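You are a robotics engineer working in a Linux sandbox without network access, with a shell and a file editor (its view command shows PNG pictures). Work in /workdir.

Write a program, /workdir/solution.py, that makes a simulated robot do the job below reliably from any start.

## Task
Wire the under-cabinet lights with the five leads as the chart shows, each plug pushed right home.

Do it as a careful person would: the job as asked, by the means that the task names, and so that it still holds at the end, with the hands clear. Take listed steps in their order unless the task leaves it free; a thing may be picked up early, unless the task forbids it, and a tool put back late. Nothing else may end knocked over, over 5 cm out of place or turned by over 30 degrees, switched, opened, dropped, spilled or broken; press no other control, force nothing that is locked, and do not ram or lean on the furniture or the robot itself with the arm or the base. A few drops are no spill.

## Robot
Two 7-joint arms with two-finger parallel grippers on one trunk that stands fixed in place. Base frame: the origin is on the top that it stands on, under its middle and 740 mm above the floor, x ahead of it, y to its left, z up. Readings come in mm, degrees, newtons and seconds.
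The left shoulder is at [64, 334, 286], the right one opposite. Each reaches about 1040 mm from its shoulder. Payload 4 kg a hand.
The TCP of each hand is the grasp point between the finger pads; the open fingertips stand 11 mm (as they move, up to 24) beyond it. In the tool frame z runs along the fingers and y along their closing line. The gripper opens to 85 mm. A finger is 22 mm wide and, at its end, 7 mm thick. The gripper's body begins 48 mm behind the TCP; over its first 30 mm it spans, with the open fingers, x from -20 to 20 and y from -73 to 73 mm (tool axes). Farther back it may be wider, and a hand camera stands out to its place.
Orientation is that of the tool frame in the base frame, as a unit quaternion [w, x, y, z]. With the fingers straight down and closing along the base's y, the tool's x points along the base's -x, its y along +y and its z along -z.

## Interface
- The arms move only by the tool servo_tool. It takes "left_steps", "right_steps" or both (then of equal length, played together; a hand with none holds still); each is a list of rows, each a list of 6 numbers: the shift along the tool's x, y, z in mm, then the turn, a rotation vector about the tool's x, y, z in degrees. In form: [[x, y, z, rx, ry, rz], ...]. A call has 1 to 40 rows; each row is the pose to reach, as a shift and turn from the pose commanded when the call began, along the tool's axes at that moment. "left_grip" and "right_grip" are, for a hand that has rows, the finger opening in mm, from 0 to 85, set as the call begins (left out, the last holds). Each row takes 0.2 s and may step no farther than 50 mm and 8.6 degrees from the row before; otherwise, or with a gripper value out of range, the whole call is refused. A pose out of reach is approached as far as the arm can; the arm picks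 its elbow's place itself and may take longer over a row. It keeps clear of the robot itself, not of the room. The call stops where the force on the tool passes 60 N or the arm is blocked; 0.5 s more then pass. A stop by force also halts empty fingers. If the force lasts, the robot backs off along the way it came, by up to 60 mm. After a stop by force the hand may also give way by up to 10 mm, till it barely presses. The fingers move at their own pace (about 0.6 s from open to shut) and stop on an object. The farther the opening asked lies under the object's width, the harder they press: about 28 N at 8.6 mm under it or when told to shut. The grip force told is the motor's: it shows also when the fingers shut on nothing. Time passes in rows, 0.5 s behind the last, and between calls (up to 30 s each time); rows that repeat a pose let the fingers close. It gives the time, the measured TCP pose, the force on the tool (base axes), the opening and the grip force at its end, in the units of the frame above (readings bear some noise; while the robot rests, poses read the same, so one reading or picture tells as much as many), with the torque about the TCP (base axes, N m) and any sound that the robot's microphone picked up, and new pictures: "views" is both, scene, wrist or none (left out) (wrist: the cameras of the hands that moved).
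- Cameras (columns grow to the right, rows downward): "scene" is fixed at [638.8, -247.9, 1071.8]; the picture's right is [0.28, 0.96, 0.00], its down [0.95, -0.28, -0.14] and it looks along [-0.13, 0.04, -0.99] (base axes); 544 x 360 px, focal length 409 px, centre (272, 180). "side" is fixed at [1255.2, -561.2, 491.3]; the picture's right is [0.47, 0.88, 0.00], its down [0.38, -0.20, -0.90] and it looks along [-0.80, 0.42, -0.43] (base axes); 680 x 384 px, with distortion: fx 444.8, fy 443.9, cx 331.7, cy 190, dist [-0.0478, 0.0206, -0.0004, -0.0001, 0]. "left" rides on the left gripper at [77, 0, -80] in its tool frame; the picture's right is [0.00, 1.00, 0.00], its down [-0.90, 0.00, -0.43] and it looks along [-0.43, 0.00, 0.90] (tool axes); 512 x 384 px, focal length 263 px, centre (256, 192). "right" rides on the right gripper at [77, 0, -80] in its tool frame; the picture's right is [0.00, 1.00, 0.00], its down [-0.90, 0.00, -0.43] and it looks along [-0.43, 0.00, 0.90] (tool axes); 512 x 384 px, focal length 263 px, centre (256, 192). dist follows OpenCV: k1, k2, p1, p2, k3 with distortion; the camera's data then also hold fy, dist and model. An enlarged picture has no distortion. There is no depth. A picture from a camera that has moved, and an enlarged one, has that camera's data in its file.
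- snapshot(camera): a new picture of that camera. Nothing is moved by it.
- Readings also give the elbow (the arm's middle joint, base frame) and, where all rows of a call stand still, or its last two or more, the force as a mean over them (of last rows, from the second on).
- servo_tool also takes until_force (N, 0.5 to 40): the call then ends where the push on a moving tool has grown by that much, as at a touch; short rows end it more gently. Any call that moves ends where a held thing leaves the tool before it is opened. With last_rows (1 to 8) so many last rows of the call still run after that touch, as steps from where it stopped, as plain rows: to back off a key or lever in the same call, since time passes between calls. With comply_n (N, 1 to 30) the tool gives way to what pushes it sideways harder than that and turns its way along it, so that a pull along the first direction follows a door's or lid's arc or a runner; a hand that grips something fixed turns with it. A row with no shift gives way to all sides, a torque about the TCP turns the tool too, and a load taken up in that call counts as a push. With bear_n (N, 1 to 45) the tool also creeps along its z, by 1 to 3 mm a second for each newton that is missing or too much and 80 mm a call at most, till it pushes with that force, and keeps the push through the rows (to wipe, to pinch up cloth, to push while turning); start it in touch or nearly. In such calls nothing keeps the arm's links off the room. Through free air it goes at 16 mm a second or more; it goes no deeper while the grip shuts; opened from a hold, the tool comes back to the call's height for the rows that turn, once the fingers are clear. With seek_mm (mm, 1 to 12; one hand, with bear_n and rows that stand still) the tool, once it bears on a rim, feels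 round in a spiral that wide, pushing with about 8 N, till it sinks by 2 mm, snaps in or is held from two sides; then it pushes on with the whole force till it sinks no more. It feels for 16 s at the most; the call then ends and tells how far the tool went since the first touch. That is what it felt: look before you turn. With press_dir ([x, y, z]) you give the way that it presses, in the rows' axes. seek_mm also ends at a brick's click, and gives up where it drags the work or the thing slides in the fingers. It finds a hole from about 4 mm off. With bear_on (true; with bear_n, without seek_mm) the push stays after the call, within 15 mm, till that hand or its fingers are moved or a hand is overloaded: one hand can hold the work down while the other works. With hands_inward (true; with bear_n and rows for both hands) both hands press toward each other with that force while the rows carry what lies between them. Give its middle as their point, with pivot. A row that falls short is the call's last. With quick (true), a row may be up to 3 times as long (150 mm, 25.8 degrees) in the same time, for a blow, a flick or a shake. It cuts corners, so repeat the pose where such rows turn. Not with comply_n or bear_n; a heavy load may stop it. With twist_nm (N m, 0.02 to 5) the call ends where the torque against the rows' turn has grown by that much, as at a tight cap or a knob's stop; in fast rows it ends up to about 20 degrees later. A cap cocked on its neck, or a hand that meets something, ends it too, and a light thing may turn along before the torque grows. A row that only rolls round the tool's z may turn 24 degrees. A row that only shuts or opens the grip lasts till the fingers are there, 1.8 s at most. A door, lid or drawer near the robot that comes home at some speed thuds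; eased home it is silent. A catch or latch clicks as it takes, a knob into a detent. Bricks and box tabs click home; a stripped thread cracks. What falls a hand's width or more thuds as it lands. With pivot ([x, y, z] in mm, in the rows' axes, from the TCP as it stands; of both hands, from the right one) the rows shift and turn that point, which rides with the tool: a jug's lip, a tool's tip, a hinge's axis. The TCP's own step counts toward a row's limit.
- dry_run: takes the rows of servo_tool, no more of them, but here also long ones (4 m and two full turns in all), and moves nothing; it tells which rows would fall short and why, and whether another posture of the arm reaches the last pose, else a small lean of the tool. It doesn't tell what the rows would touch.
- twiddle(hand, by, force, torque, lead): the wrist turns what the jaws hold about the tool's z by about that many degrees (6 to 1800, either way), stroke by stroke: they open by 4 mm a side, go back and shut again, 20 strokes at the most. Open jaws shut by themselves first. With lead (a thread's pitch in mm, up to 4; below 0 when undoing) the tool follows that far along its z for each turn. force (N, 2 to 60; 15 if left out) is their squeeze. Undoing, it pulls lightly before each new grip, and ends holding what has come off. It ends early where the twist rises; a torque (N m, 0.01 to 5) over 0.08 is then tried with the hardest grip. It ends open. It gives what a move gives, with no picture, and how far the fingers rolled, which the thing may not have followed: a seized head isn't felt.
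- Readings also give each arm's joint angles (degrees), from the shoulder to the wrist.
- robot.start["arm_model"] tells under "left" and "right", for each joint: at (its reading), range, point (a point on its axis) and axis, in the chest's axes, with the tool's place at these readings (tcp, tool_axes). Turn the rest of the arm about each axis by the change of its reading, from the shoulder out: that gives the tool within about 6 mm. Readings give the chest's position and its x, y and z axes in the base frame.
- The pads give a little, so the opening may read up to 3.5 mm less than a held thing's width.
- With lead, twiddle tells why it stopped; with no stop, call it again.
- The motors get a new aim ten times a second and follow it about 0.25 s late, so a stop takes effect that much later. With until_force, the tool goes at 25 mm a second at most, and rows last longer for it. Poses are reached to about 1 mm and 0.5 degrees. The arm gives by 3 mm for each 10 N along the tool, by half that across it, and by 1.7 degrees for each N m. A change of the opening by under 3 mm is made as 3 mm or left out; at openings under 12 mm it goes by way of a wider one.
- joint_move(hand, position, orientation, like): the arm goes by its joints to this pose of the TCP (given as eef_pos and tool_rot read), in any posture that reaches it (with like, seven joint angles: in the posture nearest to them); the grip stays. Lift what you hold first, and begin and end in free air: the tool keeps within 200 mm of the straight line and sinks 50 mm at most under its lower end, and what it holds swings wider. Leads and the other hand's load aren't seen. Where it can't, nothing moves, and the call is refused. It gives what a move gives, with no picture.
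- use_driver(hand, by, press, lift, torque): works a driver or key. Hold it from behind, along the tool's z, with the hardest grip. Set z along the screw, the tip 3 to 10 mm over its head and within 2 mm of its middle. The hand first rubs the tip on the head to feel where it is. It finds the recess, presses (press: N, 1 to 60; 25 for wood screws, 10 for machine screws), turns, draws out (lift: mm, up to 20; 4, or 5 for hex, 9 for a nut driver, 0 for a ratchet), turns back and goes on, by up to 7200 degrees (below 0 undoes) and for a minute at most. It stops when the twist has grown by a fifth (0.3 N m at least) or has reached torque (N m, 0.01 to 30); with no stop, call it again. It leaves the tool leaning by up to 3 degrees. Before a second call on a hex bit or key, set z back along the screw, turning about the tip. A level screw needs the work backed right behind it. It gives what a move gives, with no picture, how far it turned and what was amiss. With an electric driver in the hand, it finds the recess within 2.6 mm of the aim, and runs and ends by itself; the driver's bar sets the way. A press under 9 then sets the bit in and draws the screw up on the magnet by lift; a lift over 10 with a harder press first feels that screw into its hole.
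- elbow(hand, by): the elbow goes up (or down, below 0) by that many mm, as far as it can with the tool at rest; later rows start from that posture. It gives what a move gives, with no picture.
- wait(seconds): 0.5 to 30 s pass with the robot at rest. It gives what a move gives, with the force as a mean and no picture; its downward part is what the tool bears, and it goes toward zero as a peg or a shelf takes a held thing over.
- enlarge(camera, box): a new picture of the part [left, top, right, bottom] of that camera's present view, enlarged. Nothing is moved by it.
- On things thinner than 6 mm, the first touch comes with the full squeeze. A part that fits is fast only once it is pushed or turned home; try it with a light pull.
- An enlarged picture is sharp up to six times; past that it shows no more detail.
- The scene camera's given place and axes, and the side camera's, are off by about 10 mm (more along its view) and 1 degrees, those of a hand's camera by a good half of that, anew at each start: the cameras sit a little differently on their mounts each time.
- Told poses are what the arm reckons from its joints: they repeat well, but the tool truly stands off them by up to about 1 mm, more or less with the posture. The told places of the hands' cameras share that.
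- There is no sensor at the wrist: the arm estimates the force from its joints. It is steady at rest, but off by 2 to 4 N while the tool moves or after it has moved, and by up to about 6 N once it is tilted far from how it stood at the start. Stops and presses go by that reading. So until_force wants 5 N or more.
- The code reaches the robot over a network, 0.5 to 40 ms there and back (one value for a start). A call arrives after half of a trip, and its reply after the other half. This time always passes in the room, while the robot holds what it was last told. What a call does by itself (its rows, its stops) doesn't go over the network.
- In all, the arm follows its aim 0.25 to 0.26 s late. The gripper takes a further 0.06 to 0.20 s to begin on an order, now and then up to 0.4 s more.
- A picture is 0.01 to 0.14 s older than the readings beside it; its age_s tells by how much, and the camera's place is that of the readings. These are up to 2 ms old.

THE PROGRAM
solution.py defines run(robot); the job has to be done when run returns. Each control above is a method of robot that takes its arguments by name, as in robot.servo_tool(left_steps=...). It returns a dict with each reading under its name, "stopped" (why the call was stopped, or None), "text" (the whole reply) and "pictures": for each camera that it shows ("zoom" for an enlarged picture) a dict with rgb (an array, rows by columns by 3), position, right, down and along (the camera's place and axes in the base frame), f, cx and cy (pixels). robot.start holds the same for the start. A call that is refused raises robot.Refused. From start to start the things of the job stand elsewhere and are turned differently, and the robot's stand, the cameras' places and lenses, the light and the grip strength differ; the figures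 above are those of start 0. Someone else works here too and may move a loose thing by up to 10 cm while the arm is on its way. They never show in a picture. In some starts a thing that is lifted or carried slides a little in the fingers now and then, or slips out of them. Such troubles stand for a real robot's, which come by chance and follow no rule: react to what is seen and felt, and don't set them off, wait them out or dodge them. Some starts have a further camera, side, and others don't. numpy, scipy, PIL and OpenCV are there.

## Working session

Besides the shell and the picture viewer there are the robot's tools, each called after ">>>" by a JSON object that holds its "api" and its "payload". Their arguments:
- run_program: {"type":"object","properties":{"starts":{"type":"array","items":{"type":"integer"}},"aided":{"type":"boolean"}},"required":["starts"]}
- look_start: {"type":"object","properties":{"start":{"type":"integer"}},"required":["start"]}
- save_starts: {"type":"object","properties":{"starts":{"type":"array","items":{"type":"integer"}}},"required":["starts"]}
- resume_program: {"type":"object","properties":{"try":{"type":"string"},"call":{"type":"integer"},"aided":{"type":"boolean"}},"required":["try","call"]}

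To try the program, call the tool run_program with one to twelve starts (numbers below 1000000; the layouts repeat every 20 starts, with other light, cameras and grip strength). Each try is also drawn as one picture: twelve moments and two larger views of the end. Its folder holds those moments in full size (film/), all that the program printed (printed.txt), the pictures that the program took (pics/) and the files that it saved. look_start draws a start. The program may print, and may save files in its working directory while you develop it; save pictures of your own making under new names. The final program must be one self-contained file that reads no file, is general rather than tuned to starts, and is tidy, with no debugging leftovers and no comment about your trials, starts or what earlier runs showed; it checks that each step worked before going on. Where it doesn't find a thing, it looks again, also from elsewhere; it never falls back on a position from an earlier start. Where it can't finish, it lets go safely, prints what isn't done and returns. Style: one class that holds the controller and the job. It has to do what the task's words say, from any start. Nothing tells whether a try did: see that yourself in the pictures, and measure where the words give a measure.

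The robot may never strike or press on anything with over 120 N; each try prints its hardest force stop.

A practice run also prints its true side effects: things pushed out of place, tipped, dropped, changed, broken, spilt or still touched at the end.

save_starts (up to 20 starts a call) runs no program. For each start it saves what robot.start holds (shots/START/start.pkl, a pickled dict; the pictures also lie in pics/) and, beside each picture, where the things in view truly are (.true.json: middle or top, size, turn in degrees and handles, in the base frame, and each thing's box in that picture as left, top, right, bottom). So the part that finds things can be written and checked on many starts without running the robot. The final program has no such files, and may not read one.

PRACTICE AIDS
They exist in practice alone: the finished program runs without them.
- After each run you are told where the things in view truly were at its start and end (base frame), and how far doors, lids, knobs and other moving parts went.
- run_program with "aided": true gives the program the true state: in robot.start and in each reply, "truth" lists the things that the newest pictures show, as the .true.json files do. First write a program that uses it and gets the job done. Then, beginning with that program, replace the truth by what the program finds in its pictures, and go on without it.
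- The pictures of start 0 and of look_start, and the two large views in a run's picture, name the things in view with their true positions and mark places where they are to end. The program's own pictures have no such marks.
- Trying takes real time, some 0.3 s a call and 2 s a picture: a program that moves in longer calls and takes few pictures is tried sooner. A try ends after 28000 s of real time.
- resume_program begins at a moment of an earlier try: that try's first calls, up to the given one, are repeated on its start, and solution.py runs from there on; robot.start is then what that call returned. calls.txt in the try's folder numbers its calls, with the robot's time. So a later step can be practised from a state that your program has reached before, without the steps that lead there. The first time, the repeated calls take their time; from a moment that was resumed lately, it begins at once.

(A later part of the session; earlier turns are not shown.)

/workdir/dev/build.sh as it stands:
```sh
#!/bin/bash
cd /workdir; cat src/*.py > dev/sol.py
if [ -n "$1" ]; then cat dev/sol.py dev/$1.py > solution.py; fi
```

```bash
cd /workdir && cat src/55_cords.py src/60_survey.py src/75_room.py
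```

```text
    # ------------------------------------------------------------------ cords in pictures

    def cord_evidence(self, plan, colour, plugs):
        """From 0 to 1 for each pixel: whether the middle of a cord of this colour may lie there."""
        tint = {name: cv2.GaussianBlur(image, (0, 0), 1.3 / plan.scale)
                for name, image in plan.tint.items()}
        evidence = np.clip(tint.pop(colour) / 0.8, 0, 1)
        evidence = np.maximum.reduce([evidence, *(0.6 * image for image in tint.values())])
        evidence[~plan.shown] = 0.6
        for plug in plugs:
            evidence[self.cover(plan, plug.position, plug.yaw)] = 0.5
        return evidence

    def cord_start(self, plan, plug):
        """The pixel where a plug's cord begins, and the angle at which it runs in the picture."""
        tail, onward = self.project(plan, plug.position + np.outer((TAIL, TAIL - 5), self.level(plug.yaw)))
        return np.r_[tail, np.radians(self.bearing(onward - tail))]

    def follow_cord(self, plan, evidence, plug, others):
        """Beam search for the smoothest cord of the right length from a plug to each other one.

        Returns {index in others: (cost, pixels along the cord)}, and under None the best cord
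        that may end anywhere.
        """
        stride, length = 4.0, CORD_LENGTH[plug.colour]
        bends = np.radians([0, -3, 3, -7, 7, -12, 12, -19, 19])
        ends = np.array([self.cord_start(plan, other) for other in others])
        states, costs = self.cord_start(plan, plug)[None], np.zeros(1)
        trail, best = [(states, None)], {}
        for count in range(1, int(1.15 * length / stride)):
            parents = np.repeat(np.arange(len(states)), len(bends))
            bend = np.tile(bends, len(states))
            angle = states[parents, 2] + bend
            step = stride / plan.scale * np.column_stack([np.cos(angle), np.sin(angle)])
            spots = states[parents, :2] + step
            seen = self.sample(evidence, np.stack([spots, spots - step / 2])).mean(axis=0)
            costs = costs[parents] + 3.0 * (1 - seen) ** 1.5 + 0.5 * (bend / np.radians(12)) ** 2
            order = np.argsort(costs)
            order = order[costs[order] < costs.min() + 30]
            cells = np.round(np.column_stack([spots * plan.scale / 1.5, angle / 0.1])[order]).astype(int)
            _, first = np.unique(cells @ (1, 4096, 4096 ** 2), return_index=True)
            keep = order[np.sort(first)[:2000]]
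            states, costs = np.column_stack([spots, angle])[keep], costs[keep]
            trail.append((states, parents[keep]))
            stretch = count * stride / length - 1
            if stretch <= 0:
                best[None] = (costs.min(), count, costs.argmin())
            for k, end in enumerate(ends if stretch > -0.3 else ()):
                gap = np.linalg.norm(states[:, :2] - end[:2], axis=1) * plan.scale
                kink = self.wrap(np.degrees(states[:, 2] - end[2]) + 180)
                total = costs + (gap / 2.5) ** 2 + (kink / 20) ** 2 + 12 * np.log1p((stretch / 0.05) ** 2)
                if total.min() < best.get(k, (CORD_COST,))[0]:
                    best[k] = (total.min(), count, total.argmin())
        cords = {}
        for k, (cost, count, index) in best.items():
            pixels = []
            for states, parents in trail[count::-1]:
                pixels.append(states[index, :2])
                index = parents[index] if parents is not None else None
            cords[k] = (float(cost), np.array(pixels[::-1]))
        return cords

    @classmethod
    def matchings(cls, items):
        """Every way to pair these off."""
        if not items:
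            yield ()
        for k in range(1, len(items)):
            for rest in cls.matchings(items[1:k] + items[k + 1:]):
                yield ((items[0], items[k]), *rest)

    def counterpart(self, socket):
        """The socket that the chart joins to this one."""
        return next(sum(pair) - socket for _, *pair in self.pairs if socket in pair)

    def trace_cords(self, plan, plugs, ends):
        """The best cord from each end to each other one, or to None, as {(i, k): (cost, pixels)}."""
        evidence = self.cord_evidence(plan, ends[0].colour, plugs)
        unwired = [k for k, end in enumerate(ends)
                   if end.socket is None or self.counterpart(end.socket) not in self.seated]
        cords = {}
        for i in unwired:
            others = [k for k in unwired if k != i]
            found = self.follow_cord(plan, evidence, ends[i], [ends[k] for k in others])
            cords[i, None] = found.pop(None)
            for k, (cost, pixels) in found.items():
                if cost < cords.get((i, others[k]), (np.inf,))[0]:
                    cords[i, others[k]], cords[others[k], i] = (cost, pixels), (cost, pixels[::-1])
        return cords

    def hidden_plugs(self, plan, plugs, colour):
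        """The plug, if any, that doesn't show but must end a cord that leads to no other plug."""
        ends = [plug for plug in plugs if plug.colour == colour]
        cords = self.trace_cords(plan, plugs, ends) if ends else {}
        lonely = {i: min(cords.get((i, k), (CORD_COST,))[0] for k in range(len(ends))) - cost
                  for (i, end), (cost, _) in cords.items() if end is None}
        if not lonely or max(lonely.values()) < 25:
            return []
        before, tail = self.on_plane(plan, cords[max(lonely, key=lonely.get), None][1][[-4, -1]], HALF_WIDTH)
        yaw = self.bearing(tail - before)
        guess = SimpleNamespace(colour=colour, position=tail - TAIL * self.level(yaw), yaw=yaw,
                                score=0.0, socket=None)
        seen = self.refine_plug(plan, self.fit_plug(plan, colour, guess.position, yaw + np.arange(-36, 37, 12),
                                                    15.0, (1.2, 2.4)))
        apart = all(np.linalg.norm(seen.position - end.position) > 11 for end in ends)
        return [seen if seen.score > 0.2 and apart else guess]

    def recall(self, ends):
        """What earlier looks hold against each matching of these ends; most plugs stay put."""
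        orders = range(len(ends))
        if ends[0].colour not in self.beliefs:
            def apart(i, k):
                return (np.linalg.norm(ends[i].position - ends[k].position) / 40
                        + abs(self.wrap(ends[i].yaw - ends[k].yaw)) / 15)
            return {m: sum(apart(*pair) for pair in m) for m in self.matchings(tuple(orders))}
        places, doubts = self.beliefs[ends[0].colour]
        moved = np.linalg.norm(np.array(places)[:, None] - [end.position for end in ends], axis=2)
        unlikely = 10 * np.clip(moved / 8 - 0.5, 0, 1) + moved / 8
        recalled = {}
        for order in itertools.permutations(orders):
            motion = unlikely[orders, order].sum()
            for matching, doubt in doubts.items():
                now = tuple(sorted(tuple(sorted((order[i], order[k]))) for i, k in matching))
                recalled[now] = min(recalled.get(now, np.inf), motion + doubt)
        return recalled

    def link_plugs(self, plan, plugs, colour):
        """Give each plug of a colour its partner and cord; return what tells against each matching."""
        ends = [plug for plug in plugs if plug.colour == colour]
        cords = self.trace_cords(plan, plugs, ends)

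        def cost(i, k):
            wanted = [self.counterpart(ends[n].socket) for n in (i, k) if ends[n].socket is not None]
            if len(wanted) == 2 or any(socket in self.seated for socket in wanted):
                return 0.0 if ends[k].socket is not None and wanted[0] == ends[k].socket else 1e4
            return cords.get((i, k), (CORD_COST,))[0]

        doubts = {matching: doubt + sum(cost(*pair) for pair in matching)
                  for matching, doubt in self.recall(ends).items()}
        best = min(doubts, key=doubts.get)
        doubts = {matching: doubt - doubts[best] for matching, doubt in doubts.items()}
        for i, k in (*best, *(pair[::-1] for pair in best)):
            ends[i].partner = ends[k]
            ends[i].cord = self.on_plane(plan, cords[i, k][1], CORD_RADIUS) if (i, k) in cords else None
            ends[i].certainty = min((doubt for matching, doubt in doubts.items()
                                     if (min(i, k), max(i, k)) not in matching), default=np.inf)
        return doubts

    def remember(self, plug, place):
        """Keep what is known of the pairs for the next look, with a plug gone to a new place."""
        places = [place if end is plug else end.position
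                  for end in self.plugs if end.colour == plug.colour]
        self.beliefs[plug.colour] = places, self.doubts[plug.colour]

    # ------------------------------------------------------------------ the leads from above

    def survey_views(self, hand, u=250.0, v=-290.0, height=500.0, swing=0.0):
        """Enlarged pictures, all from one place, that together show the bench before the board."""
        self.take_turn(hand)
        for lower in range(0, 200, 20):
            eye = self.from_board((u, v, height - lower))
            pose = self.within_reach(hand, self.camera_pose(hand, eye, self.inward + swing, 4),
                                     self.from_board((u, v / 2, 0)), 14)
            if pose:
                break
        else:
            raise Setback(f"the {hand} hand can't look down on the leads")
        self.travel(hand, pose, grip=OPEN)
        rows, columns = self.robot.start["pictures"][hand]["rgb"].shape[:2]
        width, depth = columns // 3 + 6, rows // 3 + 4
        return [self.look(hand, (left, top, left + width, top + depth))
                for top in (0, int(0.58 * rows) - depth)
                for left in (0, (columns - width) // 2, columns - width)]

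    def missing(self, plugs):
        """The colour of each plug that there must be besides these."""
        wanted = collections.Counter(2 * [colour for colour, *_ in self.pairs])
        return list((wanted - collections.Counter(plug.colour for plug in plugs)).elements())

    def seated_plug(self, socket):
        return SimpleNamespace(colour=self.seated[socket], position=self.seat(socket),
                               yaw=self.inward, score=1.0, socket=socket)

    def survey(self):
        """Find all plugs and link them by their cords, looking from elsewhere if need be."""
        hand, self.plugs = self.bench_hands()[0], []
        du, dv, _ = 45 * min(self.tries["misled"], 1) * self.level(137 * self.tries["misled"])
        vantages = ((250 + du, -290 + dv / 2, 500, 0), (400, -260, 440, 0), (100, -260, 440, 0),
                    (300, -330, 420, 15), (250, -230, 500, 0))
        for look, (vantage, leniency) in enumerate(zip(vantages, (1, 1, 1, 0.8, 0.5))):
            plan = self.plan_view(self.survey_views(hand, *vantage), BENCH, 1.0)
            plugs = [self.seated_plug(socket) for socket in self.seated]
            for colour in 2 * ("red", "white", "black"):
                if colour in self.missing(plugs):
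                    plugs += self.loose_plugs(plan, colour, plugs, leniency * PLUG_SCORE)
            for colour in self.missing(plugs) if look >= 2 else ():
                plugs += self.hidden_plugs(plan, plugs, colour)
            if self.missing(plugs):
                continue
            self.doubts = {colour: self.link_plugs(plan, plugs, colour) for colour in CORD_LENGTH}
            self.plan, self.plugs = plan, plugs
            unsure = [plug for plug in plugs if plug.socket is not None and plug.certainty < 12]
            if not unsure:
                return
            self.remember(unsure[0], unsure[0].position)
        if not self.plugs:
            raise Setback("not all plugs are to be seen")

    # ------------------------------------------------------------------ making room

    def attempts_at(self, position):
        """How often something was tried at this place."""
        return sum(np.linalg.norm((place - position)[:2]) < 12 for place in self.attempts)

    def cord_of(self, plug):
        """Points along a plug's cord from its tail on, as far as it is known."""
        if plug.cord is not None:
            return plug.cord
        return plug.position + np.outer(TAIL - np.arange(0, 30, 4), self.level(plug.yaw))

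    def room_round(self, plug, stretch, avoid=None):
        """A function that tells for points how far they are from anything in the way.

        The plug and a stretch of its cord don't count; the inside of the loop avoid does.
        """
        plan = self.plan

        def pixels(points):
            return [np.round(self.project(plan, points)).astype(np.int32)]

        things = (self.things(plan) & ~self.cover(plan, plug.position, plug.yaw, 6.0)).astype(np.uint8)
        cv2.polylines(things, pixels(stretch), False, 0, int(10 / plan.scale))
        things[~plan.bench] = 1
        for other in self.plugs:
            if other is not plug:
                things[self.cover(plan, other.position, other.yaw, 3.0)] = 1
        if avoid is not None:
            cv2.fillPoly(things, pixels(avoid), 1)
        room = cv2.distanceTransform(1 - things, cv2.DIST_L2, 5) * plan.scale
        return lambda points: self.sample(room, self.project(plan, np.atleast_2d(points))[None])[0]

    def free_spot(self, hand, flip, plug, near, avoid=None):
        """A clear place for a plug near a point, on its own side of its partner; or None."""
        spots = self.from_board(self.grid(np.arange(*LAYING[:2], 8), np.arange(*LAYING[2:], 8), HALF_WIDTH))
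        spots = spots.reshape(-1, 3)
        room = self.room_round(plug, self.cord_of(plug)[:30], avoid)(spots)
        offsets = spots - plug.partner.position
        own_side = offsets @ self.level(self.bearing(plug.position - plug.partner.position)) > 45
        slack = np.linalg.norm(offsets, axis=1) < 0.75 * CORD_LENGTH[plug.colour]
        usable = (room > 22) & own_side & (slack | (plug.partner.socket is None))
        costs = 0.3 * np.linalg.norm(spots - near, axis=1) - 6 * np.minimum(room, 36)
        return next((spot for spot in spots[usable][np.argsort(costs[usable])]
                     if self.grasp_pose(hand, spot, self.resting_yaw(plug), flip, 6)), None)

    def resting_yaw(self, plug):
        """A yaw to lay a plug at: toward the board, but not far from how its springy cord holds it."""
        return self.inward + np.clip(self.wrap(plug.yaw - self.inward), -30, 30)

    def lay_aside(self, plug, socket, avoid=None):
        """Lay a plug where it is clear and can be taken upright; tell whether there is a way."""
        options = []
        for hand, flip in itertools.product(self.ready_hands(), (False, True)):
            grasp = self.grasp_pose(hand, plug.position, plug.yaw, flip)
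            if grasp and self.tries["laying", socket] < 3:
                options.append((self.lean_of(grasp) + 3 * flip + 2 * self.ready_hands().index(hand),
                                hand, flip, grasp))
        for _, hand, flip, grasp in sorted(options, key=lambda option: option[0]):
            spot = self.free_spot(hand, flip, plug, 0.75 * plug.position + 0.25 * self.seat(socket), avoid)
            if spot is None:
                continue
            self.take_turn(hand)
            if self.feasible(hand, [self.backed(grasp, HOVER_Z), grasp]):
                self.tries["laying", socket] += 1
                self.pick(hand, plug, flip)
                self.put_down(spot, self.resting_yaw(plug))
                self.remember(plug, spot)
                return True
        return False

    def pulls(self, plug):
        """The ways to draw a plug along by its cord, as (cost, point, bearing, swing, end, plug's place)."""
        cord = self.cord_of(plug)
        room = self.room_round(plug, cord[:50])
        outmost = min(self.to_board(end.position)[1] for end in (plug, plug.partner))
        for k, swing, length in itertools.product(range(2, min(len(cord) - 1, 44), 2),
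                                                  range(-100, 101, 25), (45, 70, 95)):
            bearing = self.bearing(cord[k + 1] - cord[k - 1])
            way = cord[k] + np.outer(np.linspace(0, length, 12), self.level(bearing + swing))
            u, v, _ = self.to_board(way[-1])
            slack = CORD_LENGTH[plug.colour] - 4 * k - np.linalg.norm(way[-1] - plug.partner.position)
            toward_the_edge = self.to_board(cord[k])[1] - v
            may_fall = plug.partner.socket is None and toward_the_edge > max(0, outmost - LAYING[2])
            if may_fall or slack < 20 or not (LAYING[0] < u < LAYING[1] and LAYING[2] - 50 < v < LAYING[3]):
                continue
            track = np.vstack([plug.position, cord[:k], way])
            run = np.r_[0, np.cumsum(np.linalg.norm(np.diff(track, axis=0), axis=1))]
            place = np.array([np.interp(length, run, values) for values in track.T])
            rooms = room(np.vstack([way, place]))
            cost = (4 * max(0, 21 - rooms[0]) + 2 * max(0, 13 - rooms[:-1].min()) + 2 * max(0, 34 - rooms[-1])
                    + 0.2 * k + 0.04 * length + 0.04 * abs(swing) + 25 * self.attempts_at(cord[k]))
            yield cost, cord[k], bearing, swing, way[-1], place

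    def tug(self, plug):
        """Draw a plug that can't be gripped into the open, by its cord; tell whether there is a way."""
        pulls = sorted(self.pulls(plug), key=lambda pull: pull[0])[:60] if self.tries["tugging"] < 14 else []
        for (_, point, bearing, swing, end, place), hand, flip in itertools.product(
                pulls, self.ready_hands(), (True, False)):
            start = self.upright_pose(hand, point, bearing, flip, 3, FINGER_REACH)
            goal = start and self.upright_pose(hand, end, bearing + swing, flip, 12, FINGER_REACH + 7)
            if not goal or abs(np.subtract(*(self.arm_coordinates(hand, pose)[3] for pose in (start, goal)))) > 140:
                continue
            self.attempts += [plug.position, point]
            self.tries["tugging"] += 1
            self.take_turn(hand)
            self.reach_down(hand, start)
            if self.opening(hand) < 0.8:
                raise Setback("the fingers have missed the cord")
            self.feel(hand, self.shifted(start, 7 * UP), 8)
            self.feel(hand, goal, 10, 10.0)
            self.let_go(hand)
            self.remember(plug, place)
            return True
        return False

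    def sweep(self, plug):
        """Draw a plug that lies far off nearer, with shut fingers; tell whether there is a way."""
        hand = min(self.ready_hands(), key=lambda hand: np.linalg.norm(plug.position - self.arm[hand].shoulder))
        arm, room = self.arm[hand], self.room_round(plug, plug.position[None])
        outward = self.bearing(plug.position - arm.shoulder)
        place = plug.position - 60 * self.level(outward)
        near = np.linalg.norm((plug.position - arm.shoulder)[:2]) < 0.9 * (arm.upper + arm.fore)
        if near or not LAYING[2] - 50 < self.to_board(place)[1] < -20 or self.tries["sweeping"] >= 6:
            return False
        for beyond, swing in itertools.product(range(26, 100, 4), (30, -30)):
            point = plug.position - 7 * self.level(plug.yaw) + beyond * self.level(outward)
            start = room(point)[0] > 15 and self.upright_pose(hand, point, outward + swing, False, 54, 0)
            if not start:
                continue
            self.tries["sweeping"] += 1
            self.take_turn(hand)
            self.travel(hand, self.backed(start, HOVER_Z - GRIP_Z), grip=0)
            self.feel(hand, self.backed(start, -8), 6)
            start = self.shifted(self.measured(hand), 2 * UP)
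            for drawn in (0, beyond + 45, beyond + 33):
                self.ease(hand, self.shifted(start, -drawn * self.level(outward)), 8)
            self.let_go(hand)
            self.remember(plug, place)
            return True
        return False
```

```bash
cd /workdir && cat src/70_hands.py
```

```text
    # ------------------------------------------------------------------ poses round a plug

    @staticmethod
    @functools.cache
    def leans(most):
        """Rolls and pitches of a hand, the most upright first and those over the pin last.

        Fingers that are rolled far would squeeze a plug out from between them.
        """
        leans = [(roll, pitch) for roll, pitch in itertools.product(range(-54, 55, 3), repeat=2)
                 if np.hypot(roll, pitch) <= most and abs(roll) <= max(12, most / 2 - 3)]
        return sorted(leans, key=lambda lean: (lean[1] < 0, np.hypot(*lean)))

    def upright_pose(self, hand, point, yaw, flip, most, height):
        """The most upright tool pose that straddles a thing lying along yaw, or None."""
        heading = yaw + 180 * flip
        if abs(self.wrap(self.off_the_stop(hand, point, heading, 24) - heading)) > 0.1:
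            return None
        for roll, pitch in self.leans(most):
            axes = self.frame(yaw, 0, roll) @ self.frame(0, pitch) @ self.tool_axes(180 * flip)
            sag = np.abs(axes[2, :2]) @ (FINGER_HALF_WIDTH - 2, OPEN / 2 + FINGER_THICKNESS - 2)
            behind = max(height, FINGER_REACH + sag + 0.7 * (sag > 0)) - HALF_WIDTH
            pose = self.backed((point * (1, 1, 0) + HALF_WIDTH * UP, axes), behind)
            if self.reachable(hand, pose):
                return pose
        return None

    def grasp_pose(self, hand, position, yaw, flip, most=MOST_LEAN):
        """The tool pose that takes a lying plug, from behind or flipped, or None."""
        return self.upright_pose(hand, position - GRIP_BEHIND * self.level(yaw), yaw, flip, most, GRIP_Z)

    def hold_of(self, pose, position, yaw):
        """A lying plug's pose in the tool frame, once the fingers have shut and set it square."""
        ahead = pose[1].T @ self.level(yaw) * (1, 0, 1)
        ahead /= np.linalg.norm(ahead)
        side = np.array([0.0, -np.sign(ahead[0]), 0.0])
        roll = abs(pose[1][2, 1])
        height = EDGE_RADIUS + (HALF_WIDTH - EDGE_RADIUS) * (roll + np.sqrt(1 - roll ** 2))
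        middle = pose[1].T @ (position * (1, 1, 0) + height * UP - pose[0])
        return middle * (1, 0, 1), np.column_stack([ahead, side, np.cross(ahead, side)])

    def holding(self, hold, position, yaw):
        """The tool pose that keeps a held plug level at this place."""
        axes = self.frame(yaw) @ hold[1].T
        return position - axes @ hold[0], axes

    def home_pose(self, hand, hold, socket):
        """The tool pose with the held plug home in a socket, rolled as the arm needs, or None."""
        seat = self.seat(socket, hand)
        over_the_board = hold[1][2, 0] < -0.04
        return None if over_the_board else self.within_reach(
            hand, self.holding(hold, seat, self.inward), seat, 16, self.level(self.inward))

    @staticmethod
    def shifted(pose, shift):
        return pose[0] + shift, pose[1]

    def backed(self, pose, distance):
        """The pose drawn back along its fingers."""
        return self.shifted(pose, -distance * pose[1][:, 2])

    @staticmethod
    def lean_of(pose):
        return np.degrees(np.arccos(np.clip(-pose[1][2, 2], -1, 1)))

    # ------------------------------------------------------------------ a close look

    def look_down(self, hand, position, heading):
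        """A fine plan view round a place, from as nearly above it as the arm allows."""
        heading = self.off_the_stop(hand, position, heading, 40)
        for most, behind in itertools.product((32, 50), (15, 45, 77)):
            eye = position * (1, 1, 0) - behind * self.level(heading) + EYE_Z * UP
            pose = self.within_reach(hand, self.camera_pose(hand, eye, heading, 0), position, most)
            if pose:
                self.travel(hand, pose, grip=OPEN)
                u, v, _ = self.to_board(position)
                return self.plan_view([self.look_at(hand, position, 2.2)],
                                      (u - 70, u + 70, v - 70, v + 70), 0.33)
        raise Setback(f"the {hand} hand can't look down on a plug")

    def find_again(self, plan, plug, turned=0.0):
        """The plug as a close view shows it, near where it was taken to be."""
        seen, yaws = plug, plug.yaw + turned + np.arange(-16, 17, 8)
        for _ in range(2):
            seen = self.fit_plug(plan, plug.colour, seen.position, yaws, 9.0, (1.2, 2.4))
        return self.refine_plug(plan, seen)

    def look_closely(self, hand, plug, flip):
        """Hover over a plug and find it exactly: returns it and the view."""
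        for _ in range(2):
            plan = self.look_down(hand, plug.position, plug.yaw + 180 * flip)
            seen = self.find_again(plan, plug)
            if seen.score < max(CLOSE_SCORE, self.find_again(plan, plug, 180).score):
                break
            if np.linalg.norm(seen.position - plug.position) < 12:
                return seen, plan
            plug = seen
        self.tries["misled"] += 1
        raise Setback(f"the {plug.colour} plug does not lie as it seemed to")

    def clutter(self, plan, plug, width):
        """Square millimetres of other things beside a plug's body, up to width from its axis."""
        along = np.arange(-FINGER_HALF_WIDTH - 2, FINGER_HALF_WIDTH + 2.1) - GRIP_BEHIND
        points = self.grid(along, np.arange(-width, width + 0.1), CORD_RADIUS - HALF_WIDTH)
        itself, near = (self.cover(plan, plug.position, plug.yaw, grow) for grow in (2.0, 6.0))
        shadow = near & (plan.tint["black"] > 0.6)
        pixels = self.project(plan, plug.position + points @ self.frame(plug.yaw).T)
        return float(self.sample((self.things(plan) & ~itself & ~shadow).astype(np.float32), pixels).sum())

    @staticmethod
    def things(plan):
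        """Which pixels of the bench show a lead."""
        return (np.maximum.reduce(list(plan.tint.values())) > 0.6) & plan.bench

    def fingers_fit(self, plug, known):
        """Whether open fingers round a plug clear the board and all other plugs."""
        extent = (FINGER_HALF_WIDTH + 1.5, OPEN / 2 + FINGER_THICKNESS + 1.5)
        fingers = self.grid(*(np.linspace(-e, e, 9) for e in extent), 0) - (GRIP_BEHIND, 0, 0)
        fingers = plug.position + fingers @ self.frame(plug.yaw).T
        u, v, _ = self.to_board(fingers).T
        if np.any((v > -1) & (u > BOARD[0] - 2) & (u < BOARD[1] + 2)):
            return False
        for other in self.plugs:
            x, y, _ = ((fingers - other.position) @ self.frame(other.yaw)).T
            if other is not known and np.any((x > TAIL + 3) & (x < PIN_TIP) & (abs(y) < HALF_WIDTH)):
                return False
        return True

    # ------------------------------------------------------------------ taking and carrying

    def holds_plug(self, hand):
        return abs(self.opening(hand) - 2 * HALF_WIDTH) < 2.0

    def reach_down(self, hand, pose):
        """Bring the open fingers down to a pose, minding what they meet, and shut them."""
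        self.travel(hand, self.backed(pose, HOVER_Z - GRIP_Z), grip=OPEN, within=1.6)
        for _ in range(2):
            if not self.feel(hand, pose, 8):
                break
        if self.miss(hand, pose)[0] > 3:
            raise Setback("the fingers don't get down")
        self.grip(hand, 0)

    def pick(self, hand, known, flip):
        """Grip a lying plug, press it flat on the bench and lift it."""
        insist = self.attempts_at(known.position) > 3
        self.attempts.append(known.position)
        plug, plan = self.look_closely(hand, known, flip)
        if not self.fingers_fit(plug, known) or (self.clutter(plan, plug, 14) > 20 and not insist):
            self.attempts.append(known.position)
            raise Setback(f"something lies too close to the {plug.colour} plug")
        pose = self.grasp_pose(hand, plug.position, plug.yaw, flip, MOST_LEAN + 6)
        if pose is None:
            raise Setback(f"the {plug.colour} plug is out of reach")
        self.reach_down(hand, pose)
        gripped = self.measured(hand)
        if self.holds_plug(hand):
            self.feel(hand, self.shifted(pose, -14 * UP), 25, 2.0)
        if not self.holds_plug(hand):
            raise Setback(f"the fingers shut on {self.opening(hand):.0f} mm, not on a plug")
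        pressed = self.shifted(gripped, (self.measured(hand)[0] - gripped[0]) * UP)
        self.held = SimpleNamespace(hand=hand, flip=flip, plug=known,
                                    hold=self.hold_of(pressed, plug.position, plug.yaw),
                                    force=6.0 + 3.0 * min(self.attempts_at(known.position) - 1, 3))
        lifted = self.shifted(pose, UP * (CARRY_Z - HALF_WIDTH))
        too_near = self.to_board(plug.position)[1] + 45
        self.carry(lifted)
        if too_near > 0:
            self.carry(self.shifted(lifted, -too_near * self.level(self.inward)))

    def carry(self, goal):
        """Take the held plug straight to a pose, unless something holds it back."""
        arrived = self.ease(self.held.hand, goal, self.held.force)
        if not self.holds_plug(self.held.hand):
            raise Setback("the plug has slipped out of the fingers")
        if not arrived:
            raise Setback("something holds the plug back")

    def let_go(self, hand):
        """Open the fingers where they are and draw them out upward, round any cord that catches."""
        self.held = None
        self.grip(hand, OPEN)
        start = self.command[hand]
        low, out = (self.backed(start, (start[0][2] - height) / start[1][2, 2])
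                    for height in (52, max(HOVER_Z, start[0][2])))
        high = self.shifted(out, UP * max(0, CLEAR_Z - out[0][2]))
        if self.ease(hand, out, 7) and self.ease(hand, high, 7):
            return
        for bearing in self.inward + np.array([180, 90, 270, 0]):
            aside = 22 * self.level(bearing)
            self.ease(hand, low, 7)
            self.ease(hand, self.shifted(low, aside), 7)
            if all(self.ease(hand, self.shifted(pose, aside), 10) for pose in (out, high)):
                return
        raise Setback(f"a cord has caught on the {hand} hand")

    def put_down(self, position, yaw):
        """Lay the held plug on the bench."""
        hand = self.held.hand
        level = self.holding(self.held.hold, position + UP * 0.5, yaw)
        pose = self.within_reach(hand, level, position, 24, self.level(yaw)) or level
        self.carry(self.shifted(pose, UP * (CARRY_Z - HALF_WIDTH)))
        self.feel(hand, pose, 8)
        self.let_go(hand)

    # ------------------------------------------------------------------ into the socket

    def seek(self, hand, hold, axes):
        """Feel round for the hole with the pin, then set the plug straight in it."""
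        pin = hold[0] + hold[1] @ (PIN_TIP - 2, 0, 0)
        self.servo(hand, [self.command[hand]] * 2, bear_n=10, seek_mm=7,
                   press_dir=(self.command[hand][1].T @ self.level(self.inward)).tolist())
        position, turned = self.measured(hand)
        self.servo(hand, self.route(hand, [(position + turned @ pin - axes @ pin, axes)], 3.0, True))

    def push_home(self, hand, hold, home):
        """Push a gripped plug in, a little harder each time, and on past the snap; tell if it did snap.

        The hand gives way to the side and makes up for the tilt that the load gives the arm.
        """
        inward = self.level(self.inward)
        at_rest, sought, past_snap, self.sounds = self.force(hand), False, 0, []
        for _ in range(32):
            position, axes = self.measured(hand)
            load = self.force(hand) - at_rest
            push, depth = -load @ inward, PIN + (position - home[0]) @ inward
            past_snap += self.snapped()
            on_rim = push > 12 and depth < 3 and not past_snap
            done = (past_snap > 2 or (on_rim and sought)) and push > FIRM_PUSH
            if done or push > PUSH_LIMIT or depth > PIN + 8 or not self.holds_plug(hand):
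                break
            if on_rim and not sought:
                self.seek(hand, hold, home[1])
                sought = True
                continue
            aim, aimed = self.command[hand]
            aside = (load + push * inward) * (push > 5)
            bend = Rotation.from_matrix(aimed @ axes.T).as_rotvec()
            goal = (aim + 3 * inward + 0.08 * aside, Rotation.from_rotvec(0.7 * bend).as_matrix() @ home[1])
            if self.servo(hand, [goal] * 2):
                break
        self.servo(hand, self.route(hand, [(self.measured(hand)[0], home[1])], 6.0, True))
        return self.snapped()

    def snapped(self):
        return any("snap" in sound or "click" in sound for sound in self.sounds)

    def insert(self, socket):
        """Bring the held plug before a socket, push it home and let go."""
        hand, hold, inward = self.held.hand, self.held.hold, self.level(self.inward)
        home = self.home_pose(hand, hold, socket)
        if home is None:
            raise Setback("the socket is out of reach")
        outside, before = (self.shifted(home, -(PIN + gap) * inward) for gap in (14, 4))
        self.carry(self.shifted(outside, UP * (CARRY_Z - SOCKET_Z)))
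        self.carry(outside)
        self.move(hand, outside, straight=True, within=1.6)
        if self.feel(hand, self.shifted(before, 0.8 * (outside[0] - self.measured(hand)[0])), 7):
            self.move(hand, self.shifted(self.command[hand], -4 * inward), step=5, straight=True)
        self.seated[socket] = self.held.plug.colour
        self.unchecked |= set(self.seated) if len(self.seated) == len(SOCKET_U) else {socket}
        if self.push_home(hand, hold, home):
            self.let_go(hand)
            return
        self.servo(hand, self.route(hand, [outside], 3.0, True))
        if self.holds_plug(hand):
            self.carry(self.shifted(outside, UP * (CARRY_Z - SOCKET_Z)))
        raise Setback("the plug does not go home")

    def seat_gap(self, socket):
        """How far the plug stands out of a socket, by a close look; None where there is none."""
        hand = self.ready_hands()[0]
        self.take_turn(hand)
        plug = self.seated_plug(socket)
        plug.position = self.seat(socket, hand) - 3 * self.level(self.inward)
        seen = self.find_again(self.look_down(hand, plug.position, self.inward), plug)
        along, across, _ = (self.seat(socket, hand) - seen.position) @ self.frame(self.inward)
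        return along if seen.score > PLUG_SCORE and abs(across) < 4 else None

    def push_again(self, socket, gap):
        """Grip a plug that stands out of its socket, and push it home."""
        for hand, flip in itertools.product(self.ready_hands(), (False, True)):
            pose = (-GRIP_BEHIND * self.level(0) + GRIP_Z * UP, self.tool_axes(180 * flip))
            hold = self.hold_of(pose, HALF_WIDTH * UP, 0)
            home = self.home_pose(hand, hold, socket)
            if home:
                self.take_turn(hand)
                self.reach_down(hand, self.shifted(home, -(gap + 1) * self.level(self.inward)))
                self.push_home(hand, hold, home)
                self.let_go(hand)
                return

    def check_seat(self, socket):
        """Look at a plug that should be in; push again if it stands out, or has crept out."""
        gap = self.seat_gap(socket)
        limit = self.home_gaps.pop(socket, HOME_GAP - CREEP) + CREEP
        if gap is not None and gap > limit:
            self.push_again(socket, gap)
            gap, limit = self.seat_gap(socket), PUSHED_GAP
        if gap is None:
            del self.seated[socket]
            self.unchecked.discard(socket)
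        elif gap <= limit:
            self.home_gaps[socket] = gap
            self.unchecked.discard(socket)
```

```bash
cd /workdir && cat src/80_job.py; cat dev/x_job.py; cat dev/x_final.py
```

```text
    # ------------------------------------------------------------------ what to do next

    def loop_of(self, colour, first, second):
        """Roughly where a cord comes to lie between two plugs that point at the board."""
        inward = self.level(self.inward)
        span = np.linalg.norm((second - first)[:2])
        depth = max(0.0, (CORD_LENGTH[colour] - span) / 2 + 0.2 * span)
        angles = np.linspace(0, np.pi, 60)
        out = np.sin(angles).clip(0, 1)
        share = (1 - np.sign(np.cos(angles)) * np.sqrt(1 - out ** (280 / max(span, 50)))) / 2
        return (first + np.outer(share, second - first) + np.outer(TAIL - depth * out, inward)) * (1, 1, 0)

    @staticmethod
    def covering(loop, plug):
        """From 0 to 1: how much a cord that lies like this keeps the fingers from a plug."""
        gap = np.linalg.norm((loop - plug.position)[:, :2], axis=1).min()
        return float(np.clip((31 - gap) / 12, 0, 1))

    def allotments(self):
        """Every way to give the loose plugs their sockets, as lists of (plug, socket)."""
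        loose = sorted((plug for plug in self.plugs if plug.socket is None),
                       key=lambda plug: self.to_board(plug.position)[0])
        begun = [(plug, self.counterpart(plug.partner.socket))
                 for plug in loose if plug.partner.socket is not None]
        leads = [(left, right) for left, right in itertools.combinations(loose, 2) if left.partner is right]
        free = [pair for pair in self.pairs if not set(pair[1:]) & set(self.seated)]
        for order in itertools.permutations(free):
            if all(lead[0].colour == pair[0] for lead, pair in zip(leads, order)):
                yield begun + [move for lead, pair in zip(leads, order)
                               for move in zip(lead, sorted(pair[1:]))]

    def order_costs(self, moves):
        """For each move (plug, socket): the least cost of all of them, if it comes first.

        What costs is a plug or cord that comes to lie over plugs that are still loose, a plug
        taken across its partner, a lead dragged far, and a lead left half done.
        """
        plugs = [plug for plug, _ in moves]
        mates = [next((k for k, other in enumerate(plugs) if other is plug.partner), None) for plug in plugs]
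        places = [self.to_board(plug.position)[0] for plug in plugs]
        harm, drag = {}, {}
        for i, (plug, socket) in enumerate(moves):
            seat, partner = self.seat(socket), self.to_board(plug.partner.position)[0]
            way = np.linalg.norm(seat - plug.position)
            crossing = np.clip(1 - np.sign(places[i] - partner) * (SOCKET_U[socket] - partner) / 50, 0, 1.5)
            towed = np.linalg.norm(seat - plug.partner.position) - 0.85 * CORD_LENGTH[plug.colour]
            drag[i, True], drag[i, False] = 0.003 * way, 0.005 * way + 1.2 * crossing + 0.004 * max(0, towed)
            body = seat + np.outer((0, TAIL / 2, TAIL), self.level(self.inward))
            overhead = [3 * self.covering(body, other) + 0.25 * ((u - places[i]) * (u - SOCKET_U[socket]) < 0)
                        for other, u in zip(plugs, places)]
            for last, end in ((True, self.seat(self.counterpart(socket))), (False, plug.partner.position)):
                loop = self.loop_of(plug.colour, seat, end)
                harm[i, last] = [(0.5 + 0.5 * last) * self.covering(loop, other) + over
                                 for other, over in zip(plugs, overhead)]

        def cost(left, i):
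            last = mates[i] not in left
            others = left - {i, mates[i]}
            return drag[i, last] + least(left - {i}) + sum(
                1.5 * harm[i, last][k] if mates[k] in left else harm[i, last][k] + 0.6 for k in others)

        @functools.cache
        def least(left):
            return min((cost(left, i) for i in left), default=0.0)

        return [cost(frozenset(range(len(moves))), i) for i in range(len(moves))]

    def choices(self):
        """What might be done next, best first, as (plug, socket, the allotment it is part of)."""
        options = []
        for moves in self.allotments():
            for (plug, socket), cost in zip(moves, self.order_costs(moves)):
                cost += (min(1.0, self.clutter(self.plan, plug, 16) / 60) + 2 * (not self.fingers_fit(plug, plug))
                         + 0.3 * self.attempts_at(plug.position) + (plug.certainty < 12)
                         + (plug.score < PLUG_SCORE))
                options.append((cost, plug, socket, moves))
        return [option[1:] for option in sorted(options, key=lambda option: option[0])]

    def turn_for(self, plug, socket):
        """The turn on a plug's way to its socket that leaves no coil in its cord."""
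        turn = self.wrap(self.inward - plug.yaw)
        if plug.partner.socket is not None and plug.partner.cord is not None:
            runs = np.diff(plug.partner.cord, axis=0)
            swept = np.sum(self.wrap(np.diff([self.bearing(run) for run in runs])))
            wanted = 180.0 * np.sign(socket - plug.partner.socket) - swept
            turn += 360 * round((wanted - turn) / 360)
        return turn

    def ways(self, plug, socket):
        """The ways to put a lying plug into a socket in one go, as (cost, hand, flip, poses)."""
        for hand, flip in itertools.product(self.ready_hands(), (False, True)):
            grasp = self.grasp_pose(hand, plug.position, plug.yaw, flip)
            home = grasp and self.home_pose(hand, self.hold_of(grasp, plug.position, plug.yaw), socket)
            if home:
                a, b = self.arm_coordinates(hand, grasp), self.arm_coordinates(hand, home)
                coiled = abs(b[1] + b[3] - a[1] - a[3] - self.turn_for(plug, socket)) > 180
                cost = (1.5 * self.lean_of(grasp) + 2 * self.lean_of(home) + 20 * flip + 300 * coiled
                        + 15 * self.ready_hands().index(hand) + 25 * max(0, self.tries[hand, socket] - 1))
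                yield cost, hand, flip, [self.backed(grasp, HOVER_Z), grasp, home]

    # ------------------------------------------------------------------ the job

    def plug_in(self, plug, socket, dearest):
        """Put a plug into a socket; tell whether there is a way that costs no more than dearest."""
        for cost, hand, flip, poses in sorted(self.ways(plug, socket), key=lambda way: way[0]):
            if cost > dearest:
                break
            self.take_turn(hand)
            if self.feasible(hand, poses):
                self.pick(hand, plug, flip)
                self.tries[hand, socket] += 1
                self.insert(socket)
                self.remember(plug, self.seat(socket))
                return True
        return False

    def clear_for(self, plug, socket, moves):
        """Lay aside a plug that this one's finished loop would cover; tell whether one was."""
        if plug.partner.socket is None or self.tries["clearing", socket] >= 2:
            return False
        loop = self.loop_of(plug.colour, self.seat(socket), plug.partner.position)
        for other, its_socket in moves:
            if other is not plug and self.covering(loop, other) > 0.5 and not self.attempts_at(other.position):
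                self.tries["clearing", socket] += 1
                if self.lay_aside(other, its_socket, loop):
                    return True
        return False

    def step(self):
        """Look at the bench, then put one plug in, or lay one where it is easier to take."""
        self.survey()
        for plug, socket, moves in self.choices():
            attempts = self.attempts_at(plug.position)
            hemmed_in = not self.fingers_fit(plug, plug) or (attempts > 1 and attempts % 3 != 1)
            if ((hemmed_in and (self.tug(plug) or self.sweep(plug))) or self.clear_for(plug, socket, moves)
                    or self.plug_in(plug, socket, 250) or self.lay_aside(plug, socket)
                    or self.plug_in(plug, socket, np.inf) or self.tug(plug)):
                return
        loose = [plug for plug in self.plugs if plug.socket is None]
        loose.sort(key=lambda plug: min(np.linalg.norm(plug.position - arm.shoulder) for arm in self.arm.values()))
        if not any(self.sweep(plug) for plug in loose):
            raise Setback("no plug is in reach")

    def recover(self):
        """Lay down a plug that is still held, and get the fingers clear."""
        held = self.held
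        if held and self.holds_plug(held.hand):
            spot = self.free_spot(held.hand, held.flip, held.plug, self.measured(held.hand)[0])
            place = (held.plug.position, held.plug.yaw) if spot is None else (spot, self.resting_yaw(held.plug))
            try:
                self.put_down(*place)
                self.remember(held.plug, place[0])
            except Setback:
                self.feel(held.hand, self.shifted(self.command[held.hand], -CARRY_Z * UP), 8)
        for hand in HANDS:
            if self.measured(hand)[0][2] < CLEAR_Z - 30 or (self.held and self.held.hand == hand):
                self.let_go(hand)

    def prepare(self):
        """Find the board, calibrate the hand cameras and read which socket goes with which."""
        self.find_board()
        near, far = self.bench_hands()
        views = self.calibrate(near)
        if not views:
            raise Setback("the sockets can't be made out")
        views += self.calibrate(far) or self.calibrate(far)
        self.pairs = [("red", DRIVER_OUT, SENSOR_IN), ("black", SENSOR_OUT, CONTROLLER_IN)]
        self.pairs += [("white", *pair) for pair in self.read_names(views)]

    def advance(self):
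        """Do the next thing that is needed."""
        self.recover()
        if not self.pairs:
            self.prepare()
        for socket in sorted(self.unchecked):
            self.check_seat(socket)
        if len(self.seated) < len(SOCKET_U):
            self.step()
        elif self.unchecked:
            raise Setback("a plug stands out of its socket")

    def undone(self):
        """The sockets that have no plug that was seen to be home."""
        return [name for socket, name in enumerate(SOCKET_NAMES)
                if socket not in self.seated or socket in self.unchecked]

    def work(self):
        """Do the job, take the hands clear and say how it stands."""
        setbacks = []
        for _ in range(ROUNDS):
            try:
                self.advance()
                setbacks = []
            except Setback as setback:
                print(f"Setback: {setback}.")
                setbacks.append(str(setback))
            if not self.undone() or (setbacks and setbacks.count(setbacks[-1]) > 6):
                break
        for hand in HANDS:
            with contextlib.suppress(Setback):
                self.recover()
                self.park(hand)
        if self.undone():
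            print(f"Not done: no plug is known to be home in {', '.join(self.undone())}.")
        else:
            print("All five leads are in, and each plug is home.")
import pickle,copy,time
class Spy:
    def __init__(s,r): s.r=r; s.start=r.start; s.Refused=r.Refused; s.truth=r.start.get('truth'); s.n=0; s.log=open('log.txt','w')
    def __getattr__(s,name):
        def f(**k):
            o=getattr(s.r,name)(**k); s.n+=1
            if o.get('truth'): s.truth=o['truth']
            ex=[l.replace(": the force on the tool changed by as much as was asked; the commanded pose now lies on the row's line, as far along as the tool got",' F') for l in o['text'].split('\n') if not l.startswith(('left_','right_','chest','right joints','left joints','time'))]
            h='left' if 'left_steps' in k else 'right'
            if name in('joint_move','elbow'): print('NOTE',name,np.round(o[k['hand']+'_joint angles']).tolist(),ex,file=s.log,flush=True)
            if name in('servo_tool','dry_run'): print('   #',s.n,name[:5],h,len(k[h+'_steps']),{a:b for a,b in k.items() if 'steps' not in a},o.get(h+'_eef_pos'),o.get(h+'_wrist_force'),o.get(h+'_gripper_width'),ex,'J',np.round(o.get(h+'_joint angles',[])).astype(int).tolist(),file=s.log,flush=True)
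            return o
        return f
def slim(v):
    v=copy.copy(v); v.rgb=v.rgb.astype(np.uint8); return v
class Dbg(Electrician):
    def __init__(s,r): super().__init__(r); s.rec=[]; s.states={}; s.tags=[]
    def say(s,*a): print(*a,file=s.robot.log,flush=True)
    def tplugs(s): return [t for t in (s.robot.truth or []) if 'plug' in t['name']]
    def near(s,p):
        T=s.tplugs()
        return min(T,key=lambda t:np.linalg.norm(t['centre']-p)) if T else None
    def uv(s,p): return s.to_board(p)[:2].round().astype(int).tolist()
    def survey_views(s,*a):
        v=super().survey_views(*a); s.robot.snapshot(camera='scene')
        s.rec.append(dict(kind='survey',views=[slim(x) for x in v],truth=s.robot.truth,seated=dict(s.seated),beliefs=copy.deepcopy(s.beliefs),n=s.robot.n)); return v
    def survey(s):
        s.states[s.robot.n]={k:copy.deepcopy(getattr(s,k)) for k in('command','mount','sockets','origin','board_yaw','pairs','seated','home_gaps','beliefs','attempts','tries','arm')}
        n=len(s.rec); super().survey()
        T=s.tplugs(); idx=lambda p:int(np.argmin([np.linalg.norm(x['centre']-p.position) for x in T]))
        ok=len(T)==10 and all(idx(p)//2==idx(p.partner)//2 for p in s.plugs)
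        err=max(np.linalg.norm(T[idx(p)]['centre']-p.position) for p in s.plugs) if T else -1
        s.say('SURVEY',s.robot.n,'looks',len(s.rec)-n,'pairs ok',ok,'margin',round(min(9999,min(p.certainty for p in s.plugs))),'min score',round(min(p.score for p in s.plugs),2),'err',round(err))
    def look_at(s,*a):
        s.lastview=super().look_at(*a); return s.lastview
    def find_again(s,plan,plug,turned=0):
        p=super().find_again(plan,plug,turned); t=s.near(p.position)
        if turned: return p
        s.rec.append(dict(kind='seat' if plug.socket is not None else 'hover',view=slim(s.lastview),plug=(p.colour,p.position,p.yaw),guess=(plug.position,plug.yaw),truth=t,all=s.tplugs(),n=s.robot.n))
        if t: s.say('SEAT' if plug.socket is not None else 'HOVER',s.robot.n,s.lastview.hand,p.colour,s.uv(p.position),round(s.wrap(p.yaw-s.inward)),'score %.2f'%p.score,'err',(s.frame(p.yaw).T@(p.position-t['centre'])).round(1),round(s.wrap(p.yaw-t['yaw']-90)),'tilt',t['tilt'],'clutter',round(s.clutter(plan,p,14)),round(s.clutter(plan,p,19)))
        return p
    def inhand(s,tag):
        hand,hold=s.held.hand,s.held.hold
        P,R=s.measured(hand); w=P+R@hold[0]
        v=s.look(hand,(171,170,341,298)); t=s.near(w)
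        s.rec.append(dict(kind='hand',tag=tag,view=slim(v),hold=hold,tool=(P,R),truth=t,colour=s.held.plug.colour,n=s.robot.n))
        if t:
            A=R@hold[1]; s.say('HAND',s.robot.n,tag,'true-model',(A.T@(t['centre']-w)).round(1),'dyaw',round(s.wrap(t['yaw']+90-s.bearing(A[:,0]))),'tilt',t['tilt'],'w',s.opening(hand))
    def carry(s,goal):
        if not hasattr(s.held,'shot'): s.held.shot=1; s.inhand('grip')
        super().carry(goal)
    def pick(s,hand,known,flip):
        s.say('PICK',hand,known.colour,s.uv(known.position),'flip',flip); super().pick(hand,known,flip)
    def push_home(s,hand,hold,home):
        if s.held: s.inhand('pre')
        n=s.robot.n; r=super().push_home(hand,hold,home)
        d=s.frame(s.inward).T@(s.measured(hand)[0]-home[0])+(10,0,0)
        s.say('PUSH',r,'calls',s.robot.n-n,'depth/side/up',d.round(1),'ang %.1f'%s.miss(hand,home)[1]); return r
    def seek(s,*a):
        s.say('SEEK'); s.tags.append('seek'); super().seek(*a)
    def insert(s,socket):
        s.say('INSERT',socket); super().insert(socket)
    def put_down(s,p,yaw):
        s.say('PUT',s.uv(p)); s.tags.append('put'); super().put_down(p,yaw)
    def tug(s,plug):
        r=super().tug(plug); s.say('TUG',s.robot.n,plug.colour,s.uv(plug.position),r,s.uv(s.attempts[-1]) if r else ''); s.tags.append('tug'); return r
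    def sweep(s,plug):
        r=super().sweep(plug); s.say('TUG sweep',s.robot.n,plug.colour,s.uv(plug.position),r); s.tags+=['sweep']*r; return r
    def seat_gap(s,socket):
        g=super().seat_gap(socket); s.say('GAP',socket,g if g is None else round(g,1)); return g
    def step(s):
        try: super().step()
        except Setback as e: s.say('SETBACK',s.robot.n,e); raise
def run(robot):
    E=Dbg(Spy(robot)); t=time.process_time()
    try: E.work()
    finally: pickle.dump(dict(origin=E.origin,yaw=E.board_yaw,mount=E.mount,sockets=E.sockets,pairs=E.pairs,rec=E.rec,states=E.states,start=dict(E.robot.start,truth=None,pictures={h:dict(p,rgb=p['rgb']*0) for h,p in E.robot.start['pictures'].items() if h in HANDS})),open('d.pkl','wb'))
    robot.snapshot(camera='scene'); T=E.tplugs(); at=[]
    for x in T:
        u,v,z=E.to_board(x['centre']); k=int(np.argmin(abs(SOCKET_U-u))); at.append(k if abs(v+12)<3.5 and abs(z-33)<3 else -1)
    print('TRUE',[tuple(sorted(at[i:i+2])) for i in range(0,len(at),2)],'seated',len(E.seated),'t',round(E.state['time']),'cpu',round(time.process_time()-t),dict(collections.Counter(E.tags)))


def run(robot):
    Electrician(robot).work()
```

```bash
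cd /workdir && dev/build.sh x_job && python3 -c "import ast;ast.parse(open('solution.py').read())" && echo ok
```

```text
ok
```

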